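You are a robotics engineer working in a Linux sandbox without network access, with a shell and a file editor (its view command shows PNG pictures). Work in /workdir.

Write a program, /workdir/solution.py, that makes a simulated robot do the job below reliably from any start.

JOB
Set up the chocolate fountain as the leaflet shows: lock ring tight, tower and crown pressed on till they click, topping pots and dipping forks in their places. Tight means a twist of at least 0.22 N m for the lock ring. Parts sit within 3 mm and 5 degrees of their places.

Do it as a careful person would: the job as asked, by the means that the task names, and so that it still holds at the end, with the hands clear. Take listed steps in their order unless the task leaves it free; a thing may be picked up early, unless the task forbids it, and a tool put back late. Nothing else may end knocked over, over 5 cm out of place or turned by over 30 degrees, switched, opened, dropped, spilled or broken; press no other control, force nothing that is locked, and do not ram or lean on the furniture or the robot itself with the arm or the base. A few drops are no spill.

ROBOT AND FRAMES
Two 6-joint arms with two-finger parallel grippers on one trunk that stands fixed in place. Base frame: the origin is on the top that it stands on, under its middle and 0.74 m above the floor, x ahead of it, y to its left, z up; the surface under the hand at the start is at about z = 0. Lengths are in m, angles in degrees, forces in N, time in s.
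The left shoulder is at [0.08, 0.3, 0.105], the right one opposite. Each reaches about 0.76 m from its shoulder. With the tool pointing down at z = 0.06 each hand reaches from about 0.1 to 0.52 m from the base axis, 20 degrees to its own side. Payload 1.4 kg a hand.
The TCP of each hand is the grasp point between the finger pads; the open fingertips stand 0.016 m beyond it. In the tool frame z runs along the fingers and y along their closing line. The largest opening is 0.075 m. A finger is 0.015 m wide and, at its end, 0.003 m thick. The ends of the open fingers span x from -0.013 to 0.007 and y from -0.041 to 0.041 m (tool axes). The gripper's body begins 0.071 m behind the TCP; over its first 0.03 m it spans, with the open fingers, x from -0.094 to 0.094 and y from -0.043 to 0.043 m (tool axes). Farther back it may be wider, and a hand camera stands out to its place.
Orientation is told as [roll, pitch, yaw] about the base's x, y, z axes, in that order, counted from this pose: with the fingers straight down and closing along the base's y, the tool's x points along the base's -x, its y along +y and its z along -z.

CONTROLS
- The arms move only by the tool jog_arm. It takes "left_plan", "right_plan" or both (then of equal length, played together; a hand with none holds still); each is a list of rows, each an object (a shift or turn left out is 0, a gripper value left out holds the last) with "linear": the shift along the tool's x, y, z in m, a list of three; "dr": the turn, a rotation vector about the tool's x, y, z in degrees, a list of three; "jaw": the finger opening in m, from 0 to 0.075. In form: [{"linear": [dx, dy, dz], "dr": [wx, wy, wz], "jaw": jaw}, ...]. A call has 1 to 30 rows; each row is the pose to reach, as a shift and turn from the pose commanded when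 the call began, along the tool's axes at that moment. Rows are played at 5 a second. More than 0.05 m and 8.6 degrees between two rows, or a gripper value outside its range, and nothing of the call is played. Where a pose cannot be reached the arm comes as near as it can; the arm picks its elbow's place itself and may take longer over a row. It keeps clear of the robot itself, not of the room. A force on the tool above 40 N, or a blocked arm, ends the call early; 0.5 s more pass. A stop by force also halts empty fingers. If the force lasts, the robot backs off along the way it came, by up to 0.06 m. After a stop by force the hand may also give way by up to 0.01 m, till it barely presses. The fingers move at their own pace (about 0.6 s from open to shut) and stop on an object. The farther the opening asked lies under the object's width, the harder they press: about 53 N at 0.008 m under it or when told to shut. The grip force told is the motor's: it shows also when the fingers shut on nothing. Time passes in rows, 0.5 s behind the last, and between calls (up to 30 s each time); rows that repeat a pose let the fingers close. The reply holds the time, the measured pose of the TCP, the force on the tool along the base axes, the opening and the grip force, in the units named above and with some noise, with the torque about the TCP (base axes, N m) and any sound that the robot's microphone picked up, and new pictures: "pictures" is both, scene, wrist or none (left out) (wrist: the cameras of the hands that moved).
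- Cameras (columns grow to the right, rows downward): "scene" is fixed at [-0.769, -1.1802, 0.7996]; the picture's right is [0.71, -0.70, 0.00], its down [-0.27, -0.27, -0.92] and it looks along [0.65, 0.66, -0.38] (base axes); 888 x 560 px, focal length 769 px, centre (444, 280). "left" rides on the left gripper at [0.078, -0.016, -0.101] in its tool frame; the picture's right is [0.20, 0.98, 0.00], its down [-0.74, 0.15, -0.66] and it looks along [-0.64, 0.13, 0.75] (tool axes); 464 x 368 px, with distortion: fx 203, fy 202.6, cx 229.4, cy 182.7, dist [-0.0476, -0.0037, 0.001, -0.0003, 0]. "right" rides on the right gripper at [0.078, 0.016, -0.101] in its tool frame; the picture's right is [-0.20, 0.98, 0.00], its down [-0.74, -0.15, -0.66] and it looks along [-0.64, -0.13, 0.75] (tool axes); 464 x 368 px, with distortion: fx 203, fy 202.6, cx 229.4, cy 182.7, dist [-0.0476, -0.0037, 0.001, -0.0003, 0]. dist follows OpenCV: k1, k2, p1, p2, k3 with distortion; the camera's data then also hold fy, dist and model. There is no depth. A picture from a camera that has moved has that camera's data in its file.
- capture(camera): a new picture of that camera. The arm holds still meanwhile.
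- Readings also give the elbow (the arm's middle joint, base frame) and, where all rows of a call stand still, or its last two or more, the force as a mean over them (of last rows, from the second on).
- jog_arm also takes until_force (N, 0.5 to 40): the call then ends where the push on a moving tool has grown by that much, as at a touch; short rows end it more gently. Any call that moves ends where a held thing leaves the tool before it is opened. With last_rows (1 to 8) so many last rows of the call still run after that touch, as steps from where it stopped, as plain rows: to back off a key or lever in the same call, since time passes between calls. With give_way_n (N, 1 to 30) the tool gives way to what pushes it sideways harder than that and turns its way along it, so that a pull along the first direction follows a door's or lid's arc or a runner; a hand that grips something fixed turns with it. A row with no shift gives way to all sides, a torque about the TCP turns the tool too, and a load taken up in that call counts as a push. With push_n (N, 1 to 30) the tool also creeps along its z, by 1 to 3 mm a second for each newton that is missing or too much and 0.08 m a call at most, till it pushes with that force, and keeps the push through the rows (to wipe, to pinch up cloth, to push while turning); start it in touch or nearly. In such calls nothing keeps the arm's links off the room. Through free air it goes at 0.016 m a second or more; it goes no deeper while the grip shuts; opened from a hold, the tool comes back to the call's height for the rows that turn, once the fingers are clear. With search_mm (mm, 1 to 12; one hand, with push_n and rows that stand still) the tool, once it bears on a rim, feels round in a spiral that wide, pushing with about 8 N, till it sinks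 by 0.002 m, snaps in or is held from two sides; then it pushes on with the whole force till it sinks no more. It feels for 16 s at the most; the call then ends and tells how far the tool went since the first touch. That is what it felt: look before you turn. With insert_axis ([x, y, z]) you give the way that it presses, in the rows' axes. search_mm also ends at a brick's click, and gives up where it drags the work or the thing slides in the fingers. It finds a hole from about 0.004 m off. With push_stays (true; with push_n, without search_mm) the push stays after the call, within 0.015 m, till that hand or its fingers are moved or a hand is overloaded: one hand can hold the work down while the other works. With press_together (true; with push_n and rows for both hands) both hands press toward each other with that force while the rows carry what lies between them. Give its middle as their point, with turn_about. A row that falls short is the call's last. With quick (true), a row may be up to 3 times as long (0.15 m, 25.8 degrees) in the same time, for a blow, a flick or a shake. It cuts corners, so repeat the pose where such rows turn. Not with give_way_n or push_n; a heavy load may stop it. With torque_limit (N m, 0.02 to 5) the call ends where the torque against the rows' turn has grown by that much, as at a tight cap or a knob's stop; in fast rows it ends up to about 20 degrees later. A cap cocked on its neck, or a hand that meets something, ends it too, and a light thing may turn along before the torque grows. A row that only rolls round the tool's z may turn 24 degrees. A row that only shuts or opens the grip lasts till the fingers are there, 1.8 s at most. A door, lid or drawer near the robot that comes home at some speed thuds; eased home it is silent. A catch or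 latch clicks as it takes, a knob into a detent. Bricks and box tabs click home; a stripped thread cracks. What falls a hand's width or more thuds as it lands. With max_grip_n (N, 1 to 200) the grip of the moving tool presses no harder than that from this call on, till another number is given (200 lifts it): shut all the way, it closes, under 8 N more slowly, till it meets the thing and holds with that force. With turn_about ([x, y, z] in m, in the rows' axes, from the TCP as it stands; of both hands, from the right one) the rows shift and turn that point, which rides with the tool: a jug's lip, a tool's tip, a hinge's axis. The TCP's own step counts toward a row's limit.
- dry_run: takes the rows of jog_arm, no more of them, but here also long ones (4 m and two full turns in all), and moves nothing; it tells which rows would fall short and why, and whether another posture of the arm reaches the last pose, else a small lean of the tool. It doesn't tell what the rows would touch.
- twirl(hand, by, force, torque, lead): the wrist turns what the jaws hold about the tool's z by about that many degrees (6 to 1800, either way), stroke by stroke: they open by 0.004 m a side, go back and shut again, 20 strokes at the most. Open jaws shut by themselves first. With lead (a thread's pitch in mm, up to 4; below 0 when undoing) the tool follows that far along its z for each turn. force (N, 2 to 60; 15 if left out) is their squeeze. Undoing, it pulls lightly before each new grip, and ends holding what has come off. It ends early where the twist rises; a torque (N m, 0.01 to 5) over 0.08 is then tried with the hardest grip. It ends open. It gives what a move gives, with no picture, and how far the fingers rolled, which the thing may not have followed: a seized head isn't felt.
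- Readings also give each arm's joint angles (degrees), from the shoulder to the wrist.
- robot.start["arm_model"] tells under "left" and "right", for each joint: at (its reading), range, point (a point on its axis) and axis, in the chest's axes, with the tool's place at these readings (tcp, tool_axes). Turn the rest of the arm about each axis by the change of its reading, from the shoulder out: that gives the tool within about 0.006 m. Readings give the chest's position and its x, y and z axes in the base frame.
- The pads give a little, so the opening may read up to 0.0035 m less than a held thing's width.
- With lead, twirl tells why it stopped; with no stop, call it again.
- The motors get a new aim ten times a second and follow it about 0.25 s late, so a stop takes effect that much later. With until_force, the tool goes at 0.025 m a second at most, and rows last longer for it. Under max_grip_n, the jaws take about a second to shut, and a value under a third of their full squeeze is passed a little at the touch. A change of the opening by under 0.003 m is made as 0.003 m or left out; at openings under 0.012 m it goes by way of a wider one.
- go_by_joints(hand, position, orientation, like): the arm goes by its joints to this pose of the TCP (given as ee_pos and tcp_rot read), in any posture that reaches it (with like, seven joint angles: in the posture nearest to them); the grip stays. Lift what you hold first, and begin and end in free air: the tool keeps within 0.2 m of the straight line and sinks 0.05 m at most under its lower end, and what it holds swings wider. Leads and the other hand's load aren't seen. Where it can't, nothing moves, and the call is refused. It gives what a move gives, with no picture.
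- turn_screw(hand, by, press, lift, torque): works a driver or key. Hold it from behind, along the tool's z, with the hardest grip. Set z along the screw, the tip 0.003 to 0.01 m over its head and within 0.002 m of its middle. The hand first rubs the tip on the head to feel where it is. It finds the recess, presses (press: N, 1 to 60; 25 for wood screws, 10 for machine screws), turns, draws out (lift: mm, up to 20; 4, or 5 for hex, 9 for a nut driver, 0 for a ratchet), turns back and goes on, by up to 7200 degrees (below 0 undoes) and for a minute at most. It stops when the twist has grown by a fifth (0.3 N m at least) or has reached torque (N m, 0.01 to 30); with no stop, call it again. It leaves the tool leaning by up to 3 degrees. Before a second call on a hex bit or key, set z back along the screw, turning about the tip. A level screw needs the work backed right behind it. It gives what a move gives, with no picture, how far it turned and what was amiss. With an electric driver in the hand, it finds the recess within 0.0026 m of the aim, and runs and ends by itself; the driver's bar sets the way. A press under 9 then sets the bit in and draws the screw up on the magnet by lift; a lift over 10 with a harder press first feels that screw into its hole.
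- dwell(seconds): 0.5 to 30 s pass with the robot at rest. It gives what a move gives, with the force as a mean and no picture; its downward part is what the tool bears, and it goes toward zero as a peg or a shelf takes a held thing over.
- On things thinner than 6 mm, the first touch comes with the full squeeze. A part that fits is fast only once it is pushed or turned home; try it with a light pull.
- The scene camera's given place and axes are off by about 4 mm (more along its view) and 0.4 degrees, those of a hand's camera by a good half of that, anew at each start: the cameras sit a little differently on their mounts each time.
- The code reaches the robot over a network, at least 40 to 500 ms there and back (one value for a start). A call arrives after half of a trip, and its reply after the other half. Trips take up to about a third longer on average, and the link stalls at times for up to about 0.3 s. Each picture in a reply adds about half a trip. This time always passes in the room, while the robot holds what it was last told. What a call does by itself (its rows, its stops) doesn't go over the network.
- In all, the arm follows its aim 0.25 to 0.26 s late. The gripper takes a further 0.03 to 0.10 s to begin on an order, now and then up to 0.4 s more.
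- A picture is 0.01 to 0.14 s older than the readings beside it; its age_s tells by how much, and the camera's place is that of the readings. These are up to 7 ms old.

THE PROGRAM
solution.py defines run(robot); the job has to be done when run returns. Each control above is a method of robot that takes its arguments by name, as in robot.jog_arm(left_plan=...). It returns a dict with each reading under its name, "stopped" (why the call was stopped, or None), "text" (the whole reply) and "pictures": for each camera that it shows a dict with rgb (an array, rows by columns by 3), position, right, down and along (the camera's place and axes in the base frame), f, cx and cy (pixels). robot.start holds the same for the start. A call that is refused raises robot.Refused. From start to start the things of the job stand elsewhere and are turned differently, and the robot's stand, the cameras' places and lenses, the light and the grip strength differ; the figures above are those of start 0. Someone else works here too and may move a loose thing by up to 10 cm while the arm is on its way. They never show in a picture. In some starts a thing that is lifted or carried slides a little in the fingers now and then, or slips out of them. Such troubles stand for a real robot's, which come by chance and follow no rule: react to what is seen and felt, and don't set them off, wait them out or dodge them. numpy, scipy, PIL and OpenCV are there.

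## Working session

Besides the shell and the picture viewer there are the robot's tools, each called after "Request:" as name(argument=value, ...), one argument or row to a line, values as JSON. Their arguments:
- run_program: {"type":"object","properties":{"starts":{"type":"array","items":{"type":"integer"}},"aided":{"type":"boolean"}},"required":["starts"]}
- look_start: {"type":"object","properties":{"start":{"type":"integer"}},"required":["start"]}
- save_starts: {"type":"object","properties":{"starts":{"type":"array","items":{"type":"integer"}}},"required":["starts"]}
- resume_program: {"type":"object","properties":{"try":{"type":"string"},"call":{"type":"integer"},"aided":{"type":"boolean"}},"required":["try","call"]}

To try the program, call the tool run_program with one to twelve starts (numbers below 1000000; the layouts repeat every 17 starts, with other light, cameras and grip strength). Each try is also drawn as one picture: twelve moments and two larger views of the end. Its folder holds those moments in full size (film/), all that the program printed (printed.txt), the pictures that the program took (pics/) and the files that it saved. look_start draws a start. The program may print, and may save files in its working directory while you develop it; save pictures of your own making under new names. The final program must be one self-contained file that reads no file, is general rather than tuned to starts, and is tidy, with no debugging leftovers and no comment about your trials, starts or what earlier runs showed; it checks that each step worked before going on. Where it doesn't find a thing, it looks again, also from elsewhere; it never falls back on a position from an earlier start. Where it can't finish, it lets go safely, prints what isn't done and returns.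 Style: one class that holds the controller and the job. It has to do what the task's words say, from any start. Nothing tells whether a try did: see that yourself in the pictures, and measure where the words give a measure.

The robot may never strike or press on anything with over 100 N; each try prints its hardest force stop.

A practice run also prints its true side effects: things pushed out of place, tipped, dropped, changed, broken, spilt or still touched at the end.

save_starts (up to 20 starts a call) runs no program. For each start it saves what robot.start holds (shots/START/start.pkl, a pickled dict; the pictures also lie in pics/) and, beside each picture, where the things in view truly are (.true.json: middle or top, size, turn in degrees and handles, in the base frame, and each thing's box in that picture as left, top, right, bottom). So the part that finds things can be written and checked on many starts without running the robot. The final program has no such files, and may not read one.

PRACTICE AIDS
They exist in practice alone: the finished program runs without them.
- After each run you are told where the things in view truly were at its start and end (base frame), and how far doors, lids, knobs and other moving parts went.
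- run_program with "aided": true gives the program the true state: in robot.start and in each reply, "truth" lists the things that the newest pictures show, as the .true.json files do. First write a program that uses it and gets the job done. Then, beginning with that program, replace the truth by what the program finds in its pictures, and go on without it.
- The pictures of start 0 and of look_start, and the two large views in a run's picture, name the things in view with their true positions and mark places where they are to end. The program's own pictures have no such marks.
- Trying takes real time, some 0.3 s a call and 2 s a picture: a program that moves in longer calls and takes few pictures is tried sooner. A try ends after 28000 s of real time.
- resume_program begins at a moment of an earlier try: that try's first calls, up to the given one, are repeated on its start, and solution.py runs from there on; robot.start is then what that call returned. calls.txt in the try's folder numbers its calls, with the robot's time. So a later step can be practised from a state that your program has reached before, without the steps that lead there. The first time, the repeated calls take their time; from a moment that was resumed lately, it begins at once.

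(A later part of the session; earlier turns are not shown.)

```bash
cd /workdir; cat src/a_head.py src/b_shapes.py src/c_math.py
```

```text
"""Sets up the chocolate fountain in the leaflet's order.

Lengths are in mm, angles in degrees and poses are 4 x 4 matrices. Every thing
has a shape model whose edges are fitted to the hand cameras' pictures. One
Kalman filter turns these fits into the things' poses and the arms' errors.
"""
from types import SimpleNamespace

import cv2
import numpy as np
from scipy.sparse.csgraph import dijkstra
from scipy.spatial.transform import Rotation

SIDE = {'left': 1, 'right': -1}
UPPER_ARM, FOREARM, ELBOW_BEND, WRIST = 264.0, 252.24, 13.76, 74.0
TCP = (44.0, 0.0, 166.4)
JOINT_LOW = np.array([-148, -88, 26, -88, 2, -118])
JOINT_HIGH = np.array([173, 118, 175, 88, 178, 118])
GIVE = np.array([0.75, 0.78, 0.75, 2, 4, 6])  # degrees per N m
MAST = ((50, 0, 0), (-120, 0, 550))
OPEN = 75.0
BOARD = 8.0
FAR = 75
PITCH = 2.0
TIGHT = 0.5
PARKED = np.array([-15, -35, 85, 70, 90, 0.0])
CELLS = np.mgrid[100:640:40, -560:580:40].reshape(2, -1).T

# An arm's errors in the filter: joint offsets, sag of four joints per N m, the
# foot's pose, the camera's pose, and what is left over at the present posture.
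OFFSETS, SAG, FOOT, MOUNT, REST = (slice(0, 6), slice(6, 10), slice(10, 16),
                                   slice(16, 22), slice(22, 28))
ARM_MEAN = np.r_[np.zeros(6), 0.05, 0.1, 0.35, 1.0, np.zeros(18)]
ARM_SPREAD = np.r_[0.7, 1, 1, 3, 3, 3, 0.06, 0.12, 0.3, 0.5, 6, 4, 3, 0.5, 0.7, 0.3,
                   2, 2, 2, 0.3, 0.3, 0.3, 0.6, 0.6, 0.6, 0.15, 0.15, 0.15]

# A finger in slices along the tool's z: z, least x, thickness.
FINGER = ((16, -7, 3), (8, -13, 4.5), (0, -20, 6), (-10, -31, 8.5), (-20, -42, 12),
          (-33, -60, 17), (-45, -100, 22), (-58, -100, 25), (-70, -48, 25))
FINGER_EDGE = 6.0

# Round bodies are closed (radius, height) outlines: up the outside, down the inside.
HOUSING = [(0, 9), (67.6, 9), (60.2, 64.9), (56.4, 69.2), (7.06, 69.2), (7.06, 87), (2.9, 87),
           (2.9, 100), (0.8, 103), (0, 103)]
SEAT = [(29, 9), (29, 15.8), (25.9, 15.8), (25.9, 9)]
HOLE = [(11.3, 44.6), (11.3, 44.9), (5.7, 44.9), (5.7, 44.6)]
BASIN = [(8.7, 0), (59, 0), (65.6, 2), (70.3, 5.8), (73.3, 11.3), (77.8, 28.8), (81.6, 29.6), (81.6, 30),
         (76.3, 30), (71, 11.5), (68.5, 7), (64.5, 4.2), (59, 3.2), (8.7, 3.2)]
RING = [(8.4, 0), (23.4, 0), (23.4, 12.8), (12.5, 12.8), (13.1, 17), (11.6, 22), (8.4, 22)]
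AUGER = [(0, 0), (6.4, 0), (6.4, 13.5), (4.6, 13.5), (4.6, 106), (6.4, 106), (6.4, 121), (4, 124), (0, 124)]
TOWER = [(14.2, 0), (23, 0), (23, 35), (20.5, 35), (20.5, 65), (18, 65), (18, 95), (15.5, 95),
         (15.5, 120), (13.2, 120)]
LARGE = [(57.7, 0), (56.8, 5.4), (53.2, 10.3), (48.3, 13.7), (39, 16.8), (23.6, 18.5), (23.6, 29),
         (20.8, 29), (20.8, 17)]
MEDIUM = [(46.7, 0), (45.8, 5.7), (43.4, 9.4), (39.3, 12.6), (32.5, 15.1), (21.1, 16.6), (21.1, 27),
          (18.3, 27), (18.3, 15)]
SMALL = [(35.9, 0), (35.1, 5.3), (33.5, 8.4), (30.1, 11.6), (26, 13.2), (18.7, 14.5), (18.7, 25),
         (15.8, 25), (15.8, 13)]
CROWN = [(16.3, 0), (18.6, 0), (18.8, 10.5), (24.7, 20.6), (24.3, 21), (16.2, 11.1), (11.8, 11.1),
         (11.8, 10), (16.3, 10)]
POT = [(0, 0), (22.9, 0), (23.5, 32), (21.3, 32), (21.3, 24.5), (0, 24.5)]
FORK = [(0, 0), (1.6, 0), (1.6, 64), (3.8, 64), (5.9, 69.7), (6, 101.7), (3.9, 105), (0, 105)]

SEATS = {'white pot': (-124.3, 34.5), 'pink pot': (-124.3, -34.5)}
HOLES = {'yellow fork': (125.4, 40), 'teal fork': (125.4, 0), 'red fork': (125.4, -40)}
# Things that can lie on their sides: the lean of the axis, and the height of its middle.
LYING = {'tower': (94.8, 20.9), 'auger': (90, 12.2), **dict.fromkeys(HOLES, (86.4, 4.9))}
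SHAPES = {
    'base': dict(outline=HOUSING, colour='pink',
                 extras=[(SEAT, at) for at in SEATS.values()] + [(HOLE, at) for at in HOLES.values()],
                 boxes=[((-160, -72, 0), (160, 72, 9), 20), ((108.4, -58, 9), (142.4, 58, 44.6), 0)]),
    'basin': dict(outline=BASIN, colour='grey'),
    'lock ring': dict(outline=RING, colour='dark'),
    'auger': dict(outline=AUGER, colour='grey', helix=(12.2, 15, 106, 17.6)),
    'tower': dict(outline=TOWER, colour='grey'),
    'large tier': dict(outline=LARGE, colour='grey'),
    'medium tier': dict(outline=MEDIUM, colour='grey'),
    'small tier': dict(outline=SMALL, colour='grey'),
    'crown': dict(outline=CROWN, colour='grey'),
    'white pot': dict(outline=POT, colour='grey'),
    'pink pot': dict(outline=POT, colour='pink'),
    'yellow fork': dict(outline=FORK, colour='yellow'),
    'teal fork': dict(outline=FORK, colour='teal'),
    'red fork': dict(outline=FORK, colour='red'),
}


def twist(v):
    """Poses from rows of a shift and a rotation vector."""
    v = np.asarray(v, float)
    pose = shift(v[..., 0], v[..., 1], v[..., 2])
    turns = Rotation.from_rotvec(v[..., 3:].reshape(-1, 3), degrees=True)
    pose[..., :3, :3] = turns.as_matrix().reshape(v.shape[:-1] + (3, 3))
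    return pose


def untwist(pose):
    turns = Rotation.from_matrix(pose[..., :3, :3].reshape(-1, 3, 3)).as_rotvec(degrees=True)
    return np.concatenate([pose[..., :3, 3], turns.reshape(pose.shape[:-2] + (3,))], -1)


def shift(x, y, z):
    pose = np.tile(np.eye(4), np.broadcast(x, y, z).shape + (1, 1))
    pose[..., 0, 3], pose[..., 1, 3], pose[..., 2, 3] = x, y, z
    return pose


def turn(axis, angle):
    i, j = {'x': (1, 2), 'y': (2, 0), 'z': (0, 1)}[axis]
    pose = np.tile(np.eye(4), np.shape(angle) + (1, 1))
    pose[..., i, i] = pose[..., j, j] = cos(angle)
    pose[..., j, i], pose[..., i, j] = sin(angle), -sin(angle)
    return pose


def inverse(pose):
    back = pose.copy()
    back[..., :3, :3] = np.swapaxes(pose[..., :3, :3], -1, -2)
    back[..., :3, 3] = -np.einsum('...ji,...j->...i', pose[..., :3, :3], pose[..., :3, 3])
    return back


def carry(pose, points):
    """Rows of points, moved by one pose or by each of many."""
    return points @ np.swapaxes(pose[..., :3, :3], -1, -2) + pose[..., None, :3, 3]


def lean(pose):
    """The angle between a pose's z and the vertical."""
    return np.degrees(np.arccos(np.clip(pose[..., 2, 2], -1, 1)))


def sin(angle):
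    return np.sin(np.radians(angle))


def cos(angle):
    return np.cos(np.radians(angle))


def atan(y, x):
    return np.degrees(np.arctan2(y, x))


def norm(v):
    return np.sqrt(np.einsum('...i,...i', v, v))


def to_segment(points, a, b):
    a, along = np.asarray(a, float), np.subtract(b, a)
    share = np.clip((points - a) @ along / (along @ along), 0, 1)
    return norm(points - a - share[..., None] * along)



def up(height, pose):
    return shift(0, 0, height) @ pose


def respin(pose, like):
    """A pose turned about its own z to come nearest to another."""
    between = inverse(pose) @ like
    return pose @ turn('z', atan(between[1, 0] - between[0, 1], between[0, 0] + between[1, 1]))


def pinch(height, tilt, depth=10):
    """A tool's pose in a round thing's frame: its axis passes the fingers `depth` beyond the TCP.

    A positive tilt lowers the camera's side.
    """
    return shift(0, 0, height) @ turn('y', 180 - tilt) @ shift(0, 0, -depth)


def grips(width, opening, poses):
    return [SimpleNamespace(width=width, opening=opening, pose=pose, cost=cost) for pose, cost in poses]


# The ways to take each thing, with what speaks against each.
GRIPS = {
    'basin': grips(6, 32, [(shift(0, 76.5 * side, 24) @ turn('x', -15 * side) @ pinch(0, tilt, 4), tilt / 10)
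                           for side in (-1, 1) for tilt in (0, 15, 30)]),
    'lock ring': grips(46.8, 68, [(pinch(8.5, 0), 0), (pinch(10, 15), 4)]),
    'auger': grips(12.8, 36, [(pinch(116, tilt), abs(tilt - 30) / 10) for tilt in (20, 30, 40, 50)])
    + grips(12.8, 36, [(pinch(114, tilt, 9), 4) for tilt in (-40, -25, 60, 70, 80)]),
    'tower': grips(31, 56, [(pinch(104, tilt), tilt / 20) for tilt in (35, 45)])
    + grips(36, 60, [(pinch(80, tilt, 4), abs(tilt - 30) / 10) for tilt in (-60, -45, 55, 65, 75, 85)]),
    'large tier': grips(47.2, 68, [(pinch(27, tilt), abs(tilt - 40) / 10) for tilt in (35, 40, 45, 50)]),
    'medium tier': grips(42.2, 64, [(pinch(25, tilt), abs(tilt - 30) / 10) for tilt in (20, 30, 40)]),
    'small tier': grips(37.4, 60, [(pinch(23, tilt), abs(tilt - 30) / 10) for tilt in (20, 30, 40)]),
    'crown': grips(49.4, 70, [(pinch(18, tilt, 6), abs(tilt - 25) / 10) for tilt in (15, 25, 35)]),
    **dict.fromkeys(SEATS, grips(47, 66, [(pinch(23, tilt, 8), abs(tilt) / 15) for tilt in (-15, 0, 15, 30, 40)])),
    **dict.fromkeys(HOLES, grips(12, 30, [(pinch(88, tilt, 6), abs(tilt) / 15) for tilt in (-20, 0, 15, 30, 45, 60)])
                    + grips(12, 30, [(pinch(82, tilt, 12), 6) for tilt in (-60, 65, 80)])),
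}
# In the leaflet's order: each thing's place on the base, and the heights above it at which
# it comes over or into something.
PLACES = {
    'basin': ((0, 0, 70), (33, 17)),
    'lock ring': ((0, 0, 73), (30, 14)),
    'auger': ((0, 0, 88), (15,)),
    'tower': ((0, 0, 87), (125, 107, 8)),
    'large tier': ((0, 0, 105), (107, 30)),
    'medium tier': ((0, 0, 137), (75, 30)),
    'small tier': ((0, 0, 169), (43, 25)),
    'crown': ((0, 0, 197), (15, 10)),
    **{name: ((*at, 9), (7,)) for name, at in SEATS.items()},
    **{name: ((*at, 5), (40,)) for name, at in HOLES.items()},
}
```

```bash
cd /workdir; cat src/d_init.py src/e_vision.py
```

```text
class Fountain:
    """The controller and the job."""

    def __init__(self, robot):
        self.robot = robot
        self.reading = dict(robot.start)
        self.random = np.random.default_rng(0)
        self.model = {name: self.build(**shape) for name, shape in SHAPES.items()}
        self.aim = {hand: self.read_pose(hand) for hand in SIDE}
        self.mount = {hand: inverse(self.aim[hand]) @ self.told_camera(robot.start['pictures'][hand])
                      for hand in SIDE}
        self.jaw = dict.fromkeys(SIDE, OPEN)
        self.lag = {hand: np.zeros(6) for hand in SIDE}
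        self.give = {hand: np.zeros(6) for hand in SIDE}
        self.anchor, self.bearer = {}, {}
        self.views = []
        self.board, self.board_doubt, self.floor = np.array([345.0, 30, 0]), 50.0, 135.0
        self.sounds = ''
        self.slot, size = {}, 0
        for name in [*SIDE, *SHAPES]:
            count = len(ARM_MEAN) if name in SIDE else 6
            self.slot[name], size = np.arange(size, size + count), size + count
        self.state, self.spread = np.zeros(size), np.zeros((size, size))
        self.posture = {hand: self.joints(hand) for hand in SIDE}
        for hand in SIDE:
            self.state[self.slot[hand]] = ARM_MEAN
            self.reset(self.slot[hand], np.diag(ARM_SPREAD ** 2))

    # ---- Kinematics ----

    def read_pose(self, hand):
        """The tool's pose as the motors tell it."""
        roll, pitch, yaw = self.reading[hand + '_tcp_rot']
        place = 1000 * np.array(self.reading[hand + '_ee_pos'])
        return shift(*place) @ turn('z', yaw) @ turn('y', pitch) @ turn('x', roll) @ turn('y', 180)

    def opening(self, hand):
        return 1000 * self.reading[hand + '_finger_gap']

    def joints(self, hand):
        return self.told_joints(hand, self.read_pose(hand))

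    @staticmethod
    def chain(hand, q, foot=np.eye(4)):
        """The frames of the shoulder, the elbow, the two wrist joints and the tool."""
        side = SIDE[hand]
        q = np.moveaxis(np.asarray(q, float), -1, 0)
        shoulder = shift(60, 300 * side, 105) @ foot @ turn('z', -side * q[0]) @ shift(20, 0, 0)
        elbow = shoulder @ turn('y', q[1]) @ shift(0, 0, UPPER_ARM)
        wrist = elbow @ turn('y', q[2] - ELBOW_BEND) @ shift(0, 0, FOREARM)
        swivel = wrist @ turn('y', q[3] + ELBOW_BEND) @ shift(0, 0, WRIST)
        tool = swivel @ turn('x', side * (90 - q[4])) @ turn('z', -side * q[5]) @ shift(*TCP)
        return shoulder, elbow, wrist, swivel, tool

    @staticmethod
    def told_joints(hand, tool):
        """The joint angles at which the motors would tell these tool poses."""
        side = SIDE[hand]
        x, y, z = np.moveaxis((tool @ shift(*np.negative(TCP)))[..., :3, 3] - (60, 300 * side, 105), -1, 0)
        heading = atan(y, x)
        local = turn('z', -heading) @ tool
        pitch = atan(local[..., 0, 2], local[..., 2, 2]) % 360
        swivel = np.degrees(np.arcsin(np.clip(local[..., 1, 2], -1, 1)))
        out, up = np.hypot(x, y) - 20 - WRIST * sin(pitch), z - WRIST * cos(pitch)
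        bend = (out ** 2 + up ** 2 - UPPER_ARM ** 2 - FOREARM ** 2) / (2 * UPPER_ARM * FOREARM)
        bend = np.degrees(np.arccos(np.clip(bend, -1, 1)))
        shoulder = atan(out, up) - atan(FOREARM * sin(bend), UPPER_ARM + FOREARM * cos(bend))
        elbow = bend + ELBOW_BEND
        return np.stack([-side * heading, shoulder, elbow, pitch - shoulder - elbow, 90 + side * swivel,
                         -side * atan(local[..., 1, 0], local[..., 1, 1])], -1)

    def links(self, hand, q, state=None):
        """Where the arm's frames truly are at these readings."""
        errors = (self.state if state is None else state)[..., self.slot[hand]]
        q = np.asarray(q, float)
        pitch = q[..., 1:4].sum(-1)
        wrist = (0.98 + 0.6 * sin(q[..., 4])) * sin(pitch)
        elbow = wrist + 4.57 * sin(q[..., 1] + q[..., 2] - ELBOW_BEND)
        loads = np.stack([elbow + 7.9 * sin(q[..., 1]), elbow, wrist, 0.6 * cos(pitch) * -cos(q[..., 4])], -1)
        true = q + errors[..., OFFSETS]
        true[..., 1:5] += errors[..., SAG] * loads
        *frames, tool = self.chain(hand, true, twist(errors[..., FOOT]))
        return (*frames, tool @ twist(errors[..., REST]))

    def solve(self, hand, tool):
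        """The readings at which the tool truly has these poses."""
        q = self.told_joints(hand, tool)
        for _ in range(3):
            q = self.told_joints(hand, self.chain(hand, q)[-1] @ inverse(self.links(hand, q)[-1]) @ tool)
        return q

    def joint_room(self, hand, q):
        """How far the joints are from their limits, both as read and truly."""
        offsets = self.state[self.slot[hand]][OFFSETS]
        return np.minimum(q + np.minimum(offsets, 0) - JOINT_LOW, JOINT_HIGH - q - np.maximum(offsets, 0)).min(-1)

    # ---- Shape models ----

    @staticmethod
    def build(outline, colour, extras=(), boxes=(), helix=None):
        """A thing's edges, its surfaces and its distance fields."""
        curves, normals, cones, sides, fields = [], [], [], [], []
        for body, (x, y) in [(outline, (0, 0)), *extras]:
            corners = np.array(body, float)
            steps = np.roll(corners, -1, 0) - corners
            ways = steps / norm(steps)[:, None]
            for (r, z), (dr, dz), way, before in zip(corners, steps, ways, np.roll(ways, 1, 0)):
                if r > 2:
                    around = np.linspace(0, 360, int(6.3 * r))
                    curves.append(np.c_[x + r * cos(around), y + r * sin(around), z + 0 * around])
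                    faces = np.array([way, before if way @ before > cos(38) else -way])
                    normals.append(carry(turn('z', around[1:]), np.c_[faces[:, 1], (0, 0), -faces[:, 0]]))
                if r + dr / 2 > 0:
                    cones.append((x, y, r, z, dr, dz or 0.01))
                if dz > 1.5:
                    shares = np.arange(1, np.hypot(dr, dz) - 0.5) / np.hypot(dr, dz)
                    sides += [(x, y, r + dr * s, z + dz * s, dr / dz) for s in shares]
            solid = np.zeros((2 * int(corners[:, 1].max() + 2 * FAR), 2 * int(corners[:, 0].max() + FAR)), np.uint8)
            cv2.fillPoly(solid, [np.int32(np.round(2 * (corners + (0, FAR))))], 1)
            if body is outline:
                z, r = np.argwhere(solid).T / 2 - [[FAR], [0]]
                picks = np.searchsorted(np.cumsum(r), np.linspace(0, r.sum(), 42)[1:-1])
                around = 137.5 * np.arange(40)
                spots = np.c_[r[picks] * cos(around), r[picks] * sin(around), z[picks]]
            if helix:
                solid[2 * (FAR + helix[1]):2 * (FAR + helix[2]), :int(2 * helix[0])] = 1
            fields.append(((x, y), cv2.distanceTransform(1 - solid, cv2.DIST_L2, 5) / 2 - 3.0 * solid))
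        for (x0, y0, z0), (x1, y1, z1), trim in boxes:
            lines = [((x0 + trim, y, z1), (x1 - trim, y, z1)) for y in (y0, y1)]
            lines += [((x, y0 + trim, z1), (x, y1 - trim, z1)) for x in (x0, x1)]
            lines += [((x, y, z0), (x, y, z1)) for x in (x0, x1) for y in (y0, y1) if not trim]
            curves += [np.linspace(a, b, int(norm(np.subtract(b, a)) / 2)) for a, b in lines]
        if helix:
            r, low, high, pitch = helix
            z = np.arange(low, high, pitch / 6.3 / r)
            curves.append(np.c_[r * cos(360 * z / pitch), r * sin(360 * z / pitch), z])
        points = np.vstack([(c[1:] + c[:-1]) / 2 for c in curves])
        tangents = np.vstack([np.diff(c, axis=0) for c in curves])
        normals = np.vstack(normals)
        normals = np.vstack([normals, np.zeros((len(points) - len(normals), 2, 3))])
        radius, height = np.max(outline, 0)
        middle = np.array([0, 0, height / 2])
        return SimpleNamespace(points=points, tangents=tangents / norm(tangents)[:, None], normals=normals,
                               cones=np.array(cones),
                               sides=np.array(sides), boxes=[box[:2] for box in boxes], fields=fields,
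                               radius=radius, height=height, middle=middle,
                               extent=norm(points - middle).max() + 5, colour=colour, spots=spots,
                               helix=helix)

    def gap(self, name, points):
        """The distance of points in a thing's frame from that thing, exact up to FAR."""
        model, gaps = self.model[name], []
        for (x, y), field in model.fields:
            row = np.clip(2 * (points[:, 2] + FAR) + 0.5, 0, field.shape[0] - 1)
            column = np.clip(2 * np.hypot(points[:, 0] - x, points[:, 1] - y) + 0.5, 0, field.shape[1] - 1)
            gaps.append(field[row.astype(int), column.astype(int)])
        gaps += [norm(points - np.clip(points, low, high)) for low, high in model.boxes]
        return np.min(gaps, 0)

    def hides(self, name, points, eye):
        """Which points the thing hides from the eye, all in the thing's frame."""
        model = self.model[name]
        length = norm(eye - points)
        ray = (eye - points) / length[:, None]
        x, y, r, z, dr, dz = model.cones.T
        px, py, pz = points[:, :1] - x, points[:, 1:2] - y, points[:, 2:] - z
        wide, widening = r + pz * dr / dz, ray[:, 2:] * dr / dz
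        a = ray[:, :1] ** 2 + ray[:, 1:2] ** 2 - widening ** 2 + 1e-12
        b = px * ray[:, :1] + py * ray[:, 1:2] - wide * widening
        square = b * b - a * (px * px + py * py - wide * wide)
        hidden = np.zeros(len(points), bool)
        for sign in (-1, 1):
            far = (sign * np.sqrt(np.maximum(square, 0)) - b) / a
            share = (pz + far * ray[:, 2:]) / dz
            hidden |= ((square > 0) & (far > 1.5) & (far < length[:, None]) & (share > 0) & (share < 1)).any(1)
        for low, high in model.boxes:
            one, other = (np.add(low, 0.4) - points) / (ray + 1e-9), (np.add(high, -0.4) - points) / (ray + 1e-9)
            enters, leaves = np.minimum(one, other).max(1), np.maximum(one, other).min(1)
            hidden |= (enters < leaves) & (leaves > 0) & (enters < length)
        if model.helix:
            r, low, high, pitch = model.helix
            path = points[:, None] + np.linspace(1.5, 45, 30)[:, None] * ray[:, None]
            phase = np.floor(path[..., 2] / pitch - np.unwrap(np.arctan2(path[..., 1], path[..., 0])) / (2 * np.pi))
            within = (norm(path[..., :2]) < r) & (path[..., 2] > low) & (path[..., 2] < high)
            hidden |= (within[:, 1:] & (np.diff(phase) != 0)).any(1)
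        return hidden

    def edges(self, name, seen, camera=None):
        """Points and tangents of the edges that show when the thing is at `seen` before a camera.

        Given the camera's pose, edges behind other things are left out too.
        """
        model = self.model[name]
        eye = inverse(seen)[:3, 3]
        stride = max(1, round(norm(eye - model.middle) / 160))
        x, y, r, z, slope = model.sides[::stride].T
        grazing = (r + slope * (eye[2] - z)) / (np.hypot(eye[0] - x, eye[1] - y) + 1e-9)
        facing = (model.normals[::stride] * (eye - model.points[::stride])[:, None]).sum(-1)
        rim = facing.prod(1) <= 0
        points, tangents = [model.points[::stride][rim]], [model.tangents[::stride][rim]]
        for sign in (-1, 1):
            at = atan(eye[1] - y, eye[0] - x) + sign * np.degrees(np.arccos(np.clip(grazing, -1, 1)))
            points.append(np.c_[x + r * cos(at), y + r * sin(at), z][abs(grazing) < 0.98])
            tangents.append(np.c_[slope * cos(at), slope * sin(at), np.ones(len(z))][abs(grazing) < 0.98])
        points, tangents = np.vstack(points), np.vstack(tangents)
        shows = np.flatnonzero(~self.hides(name, points, eye))
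        local = carry(seen, points[shows])
        cells = np.floor(80 * local[:, :2] / np.maximum(local[:, 2:], 1)) @ (1, 100000)
        shows = shows[np.sort(np.unique(cells, return_index=True)[1])]
        points, tangents = points[shows], tangents[shows]
        for other in self.anchor if camera is not None else ():
            into = inverse(self.pose(other)) @ camera
            near = to_segment(self.model[other].middle, into[:3, 3], carry(into @ seen, model.middle[None])[0])
            if other != name and near < model.extent + self.model[other].extent:
                shows = ~self.hides(other, carry(into @ seen, points), into[:3, 3])
                points, tangents = points[shows], tangents[shows]
        return points, tangents

    # ---- Pictures ----

    @staticmethod
    def told_camera(picture):
        pose = shift(*(1000 * np.array(picture['position'])))
        axes = np.column_stack([picture['right'], picture['down'], picture['along']])
        pose[:3, :3] = Rotation.from_matrix(axes).as_matrix()
        return pose

    @staticmethod
    def project(view, points):
        """The pixels of points in the camera's frame."""
        lens = view.lens
        depth = np.maximum(points[..., 2], 1.0)
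        x, y = points[..., 0] / depth, points[..., 1] / depth
        k1, k2, p1, p2, k3 = lens['dist']
        square = np.minimum(x * x + y * y, 3.0)
        scale = 1 + square * (k1 + square * (k2 + square * k3))
        return np.stack([lens['f'] * (x * scale + 2 * p1 * x * y + p2 * (square + 2 * x * x)) + lens['cx'],
                         lens['fy'] * (y * scale + 2 * p2 * x * y + p1 * (square + 2 * y * y)) + lens['cy']], -1)

    @staticmethod
    def pick_pixels(image, pixels, *layer):
        """An image's values at these pixels; outside it, those at its border."""
        columns = np.clip(pixels[..., 0] + 0.5, 0, image.shape[1] - 1).astype(int)
        rows = np.clip(pixels[..., 1] + 0.5, 0, image.shape[0] - 1).astype(int)
        return image[(rows, columns, *layer)]

    def uncovered(self, view):
        """The part of a picture that the hand itself doesn't cover."""
        covered = np.ones(view.lens['rgb'].shape[:2], np.uint8)
        covered[3:-3, 3:-3] = 0
        half = view.gap / 2
        pieces = [[(x, side * y, z) for z, back, thick in pair for x in (back, FINGER_EDGE)
                   for y in (half, half + thick)] for pair in zip(FINGER, FINGER[1:]) for side in (-1, 1)]
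        pieces.append([(x, y, z) for x in (-94, 8) for y in (-45, 45) for z in (-62, -160)])
        for piece in pieces:
            pixels = self.project(view, carry(inverse(view.mount), np.array(piece, float)))
            cv2.fillConvexPoly(covered, cv2.convexHull(np.int32(pixels)), 1)
        return cv2.dilate(covered, np.ones((7, 7), np.uint8)) == 0

    def look(self, hand):
        """Takes a picture with a hand's camera."""
        picture = self.robot.capture(camera=hand)['pictures'][hand]
        view = SimpleNamespace(hand=hand, q=self.joints(hand), lens=picture, maps={},
                               gap=self.opening(hand),
                               mount=inverse(self.read_pose(hand)) @ self.told_camera(picture),
                               image=cv2.GaussianBlur(picture['rgb'].astype(np.float32), (0, 0), 0.7))
        view.free = self.uncovered(view)
        self.loosen(hand, np.exp(-norm(view.q - self.posture[hand]) / 25))
        self.posture[hand] = view.q
        return view

    def camera(self, view, state=None):
        state = self.state if state is None else state
        error = twist(state[..., self.slot[view.hand][MOUNT]])
        return self.links(view.hand, view.q, state)[-1] @ view.mount @ error

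    @staticmethod
    def edge_map(view, blur):
        """How clearly an edge of each of eight directions passes near each pixel."""
        if blur not in view.maps:
            across, down = cv2.Sobel(view.image, -1, 1, 0) / 8, cv2.Sobel(view.image, -1, 0, 1) / 8
            layers = []
            for angle in np.arange(8) * 22.5:
                strength = norm(across * cos(angle) + down * sin(angle))
                strength = np.maximum(strength - 1.5 * norm(down * cos(angle) - across * sin(angle)) - 1, 0)
                strength = np.float32(view.free * strength / (strength + 4))
                near = cv2.GaussianBlur(cv2.dilate(strength, np.ones((2 * blur - 1,) * 2)), (0, 0), 0.6 * blur)
                layers.append((near - 0.7 * cv2.blur(near, (31, 31))) * view.free)
            view.maps[blur] = np.stack(layers, -1).astype(np.float16)
        return view.maps[blur]

    @staticmethod
    def colour_map(view, colour):
        """How well each pixel fits a colour, from 0 to 1."""
        if colour not in view.maps:
            red, green, blue = np.moveaxis(np.log(view.image + 4), -1, 0)
            warm, cool = red - green, blue - green
            ramp = lambda value, no, yes: np.clip((value - no) / (yes - no), 0, 1)
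            fits = {'pink': lambda: ramp(warm, 0.2, 0.4) * ramp(cool, -0.08, 0.05),
                    'red': lambda: ramp(warm, 0.6, 0.9),
                    'teal': lambda: ramp(warm, -0.15, -0.4),
                    'yellow': lambda: ramp(cool, -0.8, -1.1) * ramp(warm, 0.6, 0.4),
                    'grey': lambda: ramp(abs(warm) + abs(cool), 0.55, 0.35),
                    'dark': lambda: ramp(green - np.median(green[view.free]), -0.4, -0.7)}
            view.maps[colour] = np.float16(fits[colour]() * view.free)
        return view.maps[colour]

    def tint(self, view, name, seen):
        """The share of a thing's body that has its colour in the picture."""
        model = self.model[name]
        pixels = self.project(view, carry(seen, model.spots))
        fits = self.pick_pixels(self.colour_map(view, model.colour), pixels).sum(-1, dtype=float)
        return fits / (self.pick_pixels(view.free, pixels).sum(-1) + 2)

    def score(self, view, name, seen, guesses, blur, camera=None):
        """How well the picture bears out each of many poses before the camera, all near `seen`."""
        points, tangents = self.edges(name, seen, camera)
        stride = max(1, len(points) // 120)
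        points, tangents = points[::stride], tangents[::stride]
        pixels = self.project(view, carry(guesses, points))
        along = self.project(view, carry(seen, points + 0.1 * tangents)) - self.project(view, carry(seen, points))
        direction = np.round(atan(along[:, 0], -along[:, 1]) / 22.5).astype(int) % 8
        found = self.pick_pixels(self.edge_map(view, blur), pixels, direction)
        return found.sum(-1, dtype=float) / (len(points) + 5) + 0.15 * self.tint(view, name, guesses)

    def match(self, view, seen, points, tangents, reach):
        """Seeks each edge point in the picture, across the edge and up to `reach` pixels away."""
        pixels = self.project(view, carry(seen, points))
        shows = self.pick_pixels(view.free, pixels)
        points, pixels = points[shows], pixels[shows]
        if not len(points):
            return points, pixels, np.zeros(0), np.zeros(0, bool)
        along = self.project(view, carry(seen, points + 0.1 * tangents[shows])) - pixels
        along /= norm(along)[:, None] + 1e-9
        across = np.c_[-along[:, 1], along[:, 0]]
        steps = np.arange(-reach - 1, reach + 1.01, 0.5)
        lines = [np.float32(pixels[:, None] + steps[:, None] * across[:, None] + k * along[:, None])
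                 for k in (-1, 0, 1)]
        lines = np.array([cv2.remap(view.image, line, None, cv2.INTER_LINEAR) for line in lines])
        profile = lines.mean(0)
        rise = norm(profile[:, 2:] - profile[:, :-2])
        aslant = norm(lines[2] - lines[0])[:, 2:-2] / 2
        peak = (rise[:, 1:-1] >= rise[:, 2:]) & (rise[:, 1:-1] > rise[:, :-2]) & (rise[:, 1:-1] > 2 * aslant)
        merit = peak * np.sqrt(rise[:, 1:-1]) * np.exp(-0.5 * (steps[2:-2] / (0.6 * reach)) ** 2)
        rows, best = np.arange(len(points)), merit.argmax(1) + 1
        before, top, after = (rise[rows, best + k] for k in (-1, 0, 1))
        offset = steps[best + 1] + 0.25 * (before - after) / np.minimum(before - 2 * top + after, -1e-6)
        found = (merit.max(1) > 0) & (top > 2.5)
        return points, across, np.where(found, offset, 0), found

    def refine(self, view, name, seen, expected, doubt, camera=None, reaches=(4, 3, 2, 1.5, 1.5)):
        """Fits a thing's edges to the picture, starting at `seen` and drawn toward `expected`."""
        pull = np.linalg.inv(doubt + 1e-6 * np.eye(6))
        nudges = twist(np.vstack([np.zeros(6), 0.01 * np.eye(6)]))
        for reach in reaches:
            points, across, offset, found = self.match(view, seen, *self.edges(name, seen, camera), reach)
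            pixels = self.project(view, carry(seen @ nudges, points))
            slopes = ((pixels[1:] - pixels[0]) * across).sum(-1).T / 0.01
            strayed, step = untwist(inverse(expected) @ seen), np.zeros(6)
            for _ in range(3):
                weights = found / (1 + ((offset - slopes @ step) / (0.3 * reach)) ** 2) / 0.7 ** 2
                knows = slopes.T @ (slopes * weights[:, None])
                step = np.linalg.solve(knows + pull, slopes.T @ (weights * offset) - pull @ strayed)
            seen = seen @ twist(step)
        left = offset - slopes @ step
        hits = (found & (abs(left) < 0.7)).sum()
        strayed = untwist(inverse(expected) @ seen)
        return SimpleNamespace(seen=seen, knows=knows, urge=slopes.T @ (weights * left), hits=hits,
                               count=len(points), share=hits / (len(points) + 3), surprise=strayed @ pull @ strayed)

    # ---- The filter ----

    def reset(self, indices, doubt):
        self.spread[indices] = self.spread[:, indices] = 0
        self.spread[np.ix_(indices, indices)] = doubt

    def loosen(self, hand, kept):
        """Keeps only a share of the arm's left-over error, as after a change of posture."""
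        rest = self.slot[hand][REST]
        self.state[rest] *= kept
        self.spread[rest] *= kept
        self.spread[:, rest] *= kept
        self.spread[rest, rest] += (1 - kept ** 2) * ARM_SPREAD[REST] ** 2

    def held(self, hand):
        return next((name for name in self.anchor if self.bearer[name] == hand), None)

    def pose(self, name, state=None):
        """The pose in the room of a thing or a tool."""
        state = self.state if state is None else state
        if name in SIDE:
            return self.links(name, self.joints(name), state)[-1]
        pose = self.anchor[name] @ twist(state[..., self.slot[name]])
        return self.pose(self.bearer[name], state) @ pose if self.bearer[name] else pose

    def middle(self, name):
        return carry(self.pose(name), self.model[name].middle[None])[0]

    def suppose(self, name, pose, spread, bearer=None):
        """Starts a thing's estimate anew, on the board, on the base or in a hand."""
        self.anchor[name] = inverse(self.pose(bearer)) @ pose if bearer else pose
        self.bearer[name] = bearer
        self.state[self.slot[name]] = 0
        self.reset(self.slot[name], 0)
        self.unsettle(name, spread)

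    def unsettle(self, name, spread):
        """Widens the doubt about a thing: along and about the room's axes, or the tool's if it's held."""
        frame = self.pose(self.bearer[name]) @ shift(0, 0, 10) if self.bearer[name] in SIDE else shift(*self.middle(name))
        frame = inverse(self.pose(name)) @ frame
        slopes = untwist(frame @ twist(0.001 * np.diag(spread)) @ inverse(frame)) / 0.001
        self.spread[np.ix_(self.slot[name], self.slot[name])] += slopes.T @ slopes

    def predict(self, view, name, state):
        """A thing's pose before the camera, and how that changes with the state."""
        used = np.concatenate([self.slot[key] for key in {view.hand, name, self.bearer[name] or name}])
        states = np.tile(state, (len(used) + 1, 1))
        states[np.arange(len(used)) + 1, used] += 0.001
        seen = inverse(self.camera(view, states)) @ self.pose(name, states)
        slopes = np.zeros((6, len(state)))
        slopes[:, used] = untwist(inverse(seen[0]) @ seen[1:]).T / 0.001
        return seen[0], slopes

    def locate(self, view, name):
        """The best fit of a thing within the doubt that the filter has of it."""
        expected, slopes = self.predict(view, name, self.state)
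        doubt = slopes @ self.spread @ slopes.T + 1e-6 * np.eye(6)
        camera = self.camera(view)
        points = self.edges(name, expected, camera)[0]
        pixels = self.project(view, carry(expected, points))
        if self.pick_pixels(view.free, pixels).sum() < 12:
            return None
        root = np.linalg.cholesky(doubt)
        draws = self.random.normal(size=(1500, 6))
        wander = np.median(norm(self.project(view, carry(expected @ twist(draws[:40] @ root.T), points)) - pixels))
        starts = [expected]
        if wander > 1.5:
            for blur, scatter in ((3, 0), (2, 3.0), (1, 1.5)):
                if scatter:
                    draws = np.repeat(draws[:25], 30, 0) + self.random.normal(size=(750, 6)) * min(scatter / wander, 0.7)
                else:
                    draws *= 1.4
                merit = self.score(view, name, expected, expected @ twist(draws @ root.T), blur, camera)
                draws = draws[np.argsort(0.002 * norm(draws) ** 2 - merit)]
            starts += list(expected @ twist(draws[[0, 3, 12]] @ root.T))
        fits = [self.refine(view, name, start, expected, doubt, camera) for start in starts]
        return max(fits, key=lambda fit: fit.share - 0.003 * fit.surprise)

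    def absorb(self, view, name, fit):
        """Updates the filter with a fit."""
        soften = np.eye(6) + fit.knows @ np.diag([0.2, 0.2, 0.2, 0.15, 0.15, 0.15]) ** 2
        knows, urge = np.linalg.solve(soften, fit.knows), np.linalg.solve(soften, fit.urge)
        state = self.state
        for _ in range(3):
            seen, slopes = self.predict(view, name, state)
            before = untwist(inverse(fit.seen) @ seen) + slopes @ (self.state - state)
            gain = self.spread @ slopes.T @ np.linalg.inv(np.eye(6) + knows @ slopes @ self.spread @ slopes.T)
            state = self.state + gain @ (urge - knows @ before)
        self.state = state
        self.spread -= gain @ knows @ slopes @ self.spread
        self.spread = (self.spread + self.spread.T) / 2

    def observe(self, view, name, least=0.45):
        """Measures a thing in a picture; tells whether it was there."""
        fit = self.locate(view, name)
        if fit is None or fit.share < least or fit.surprise > 40:
            return False
        self.absorb(view, name, fit)
        return True
```

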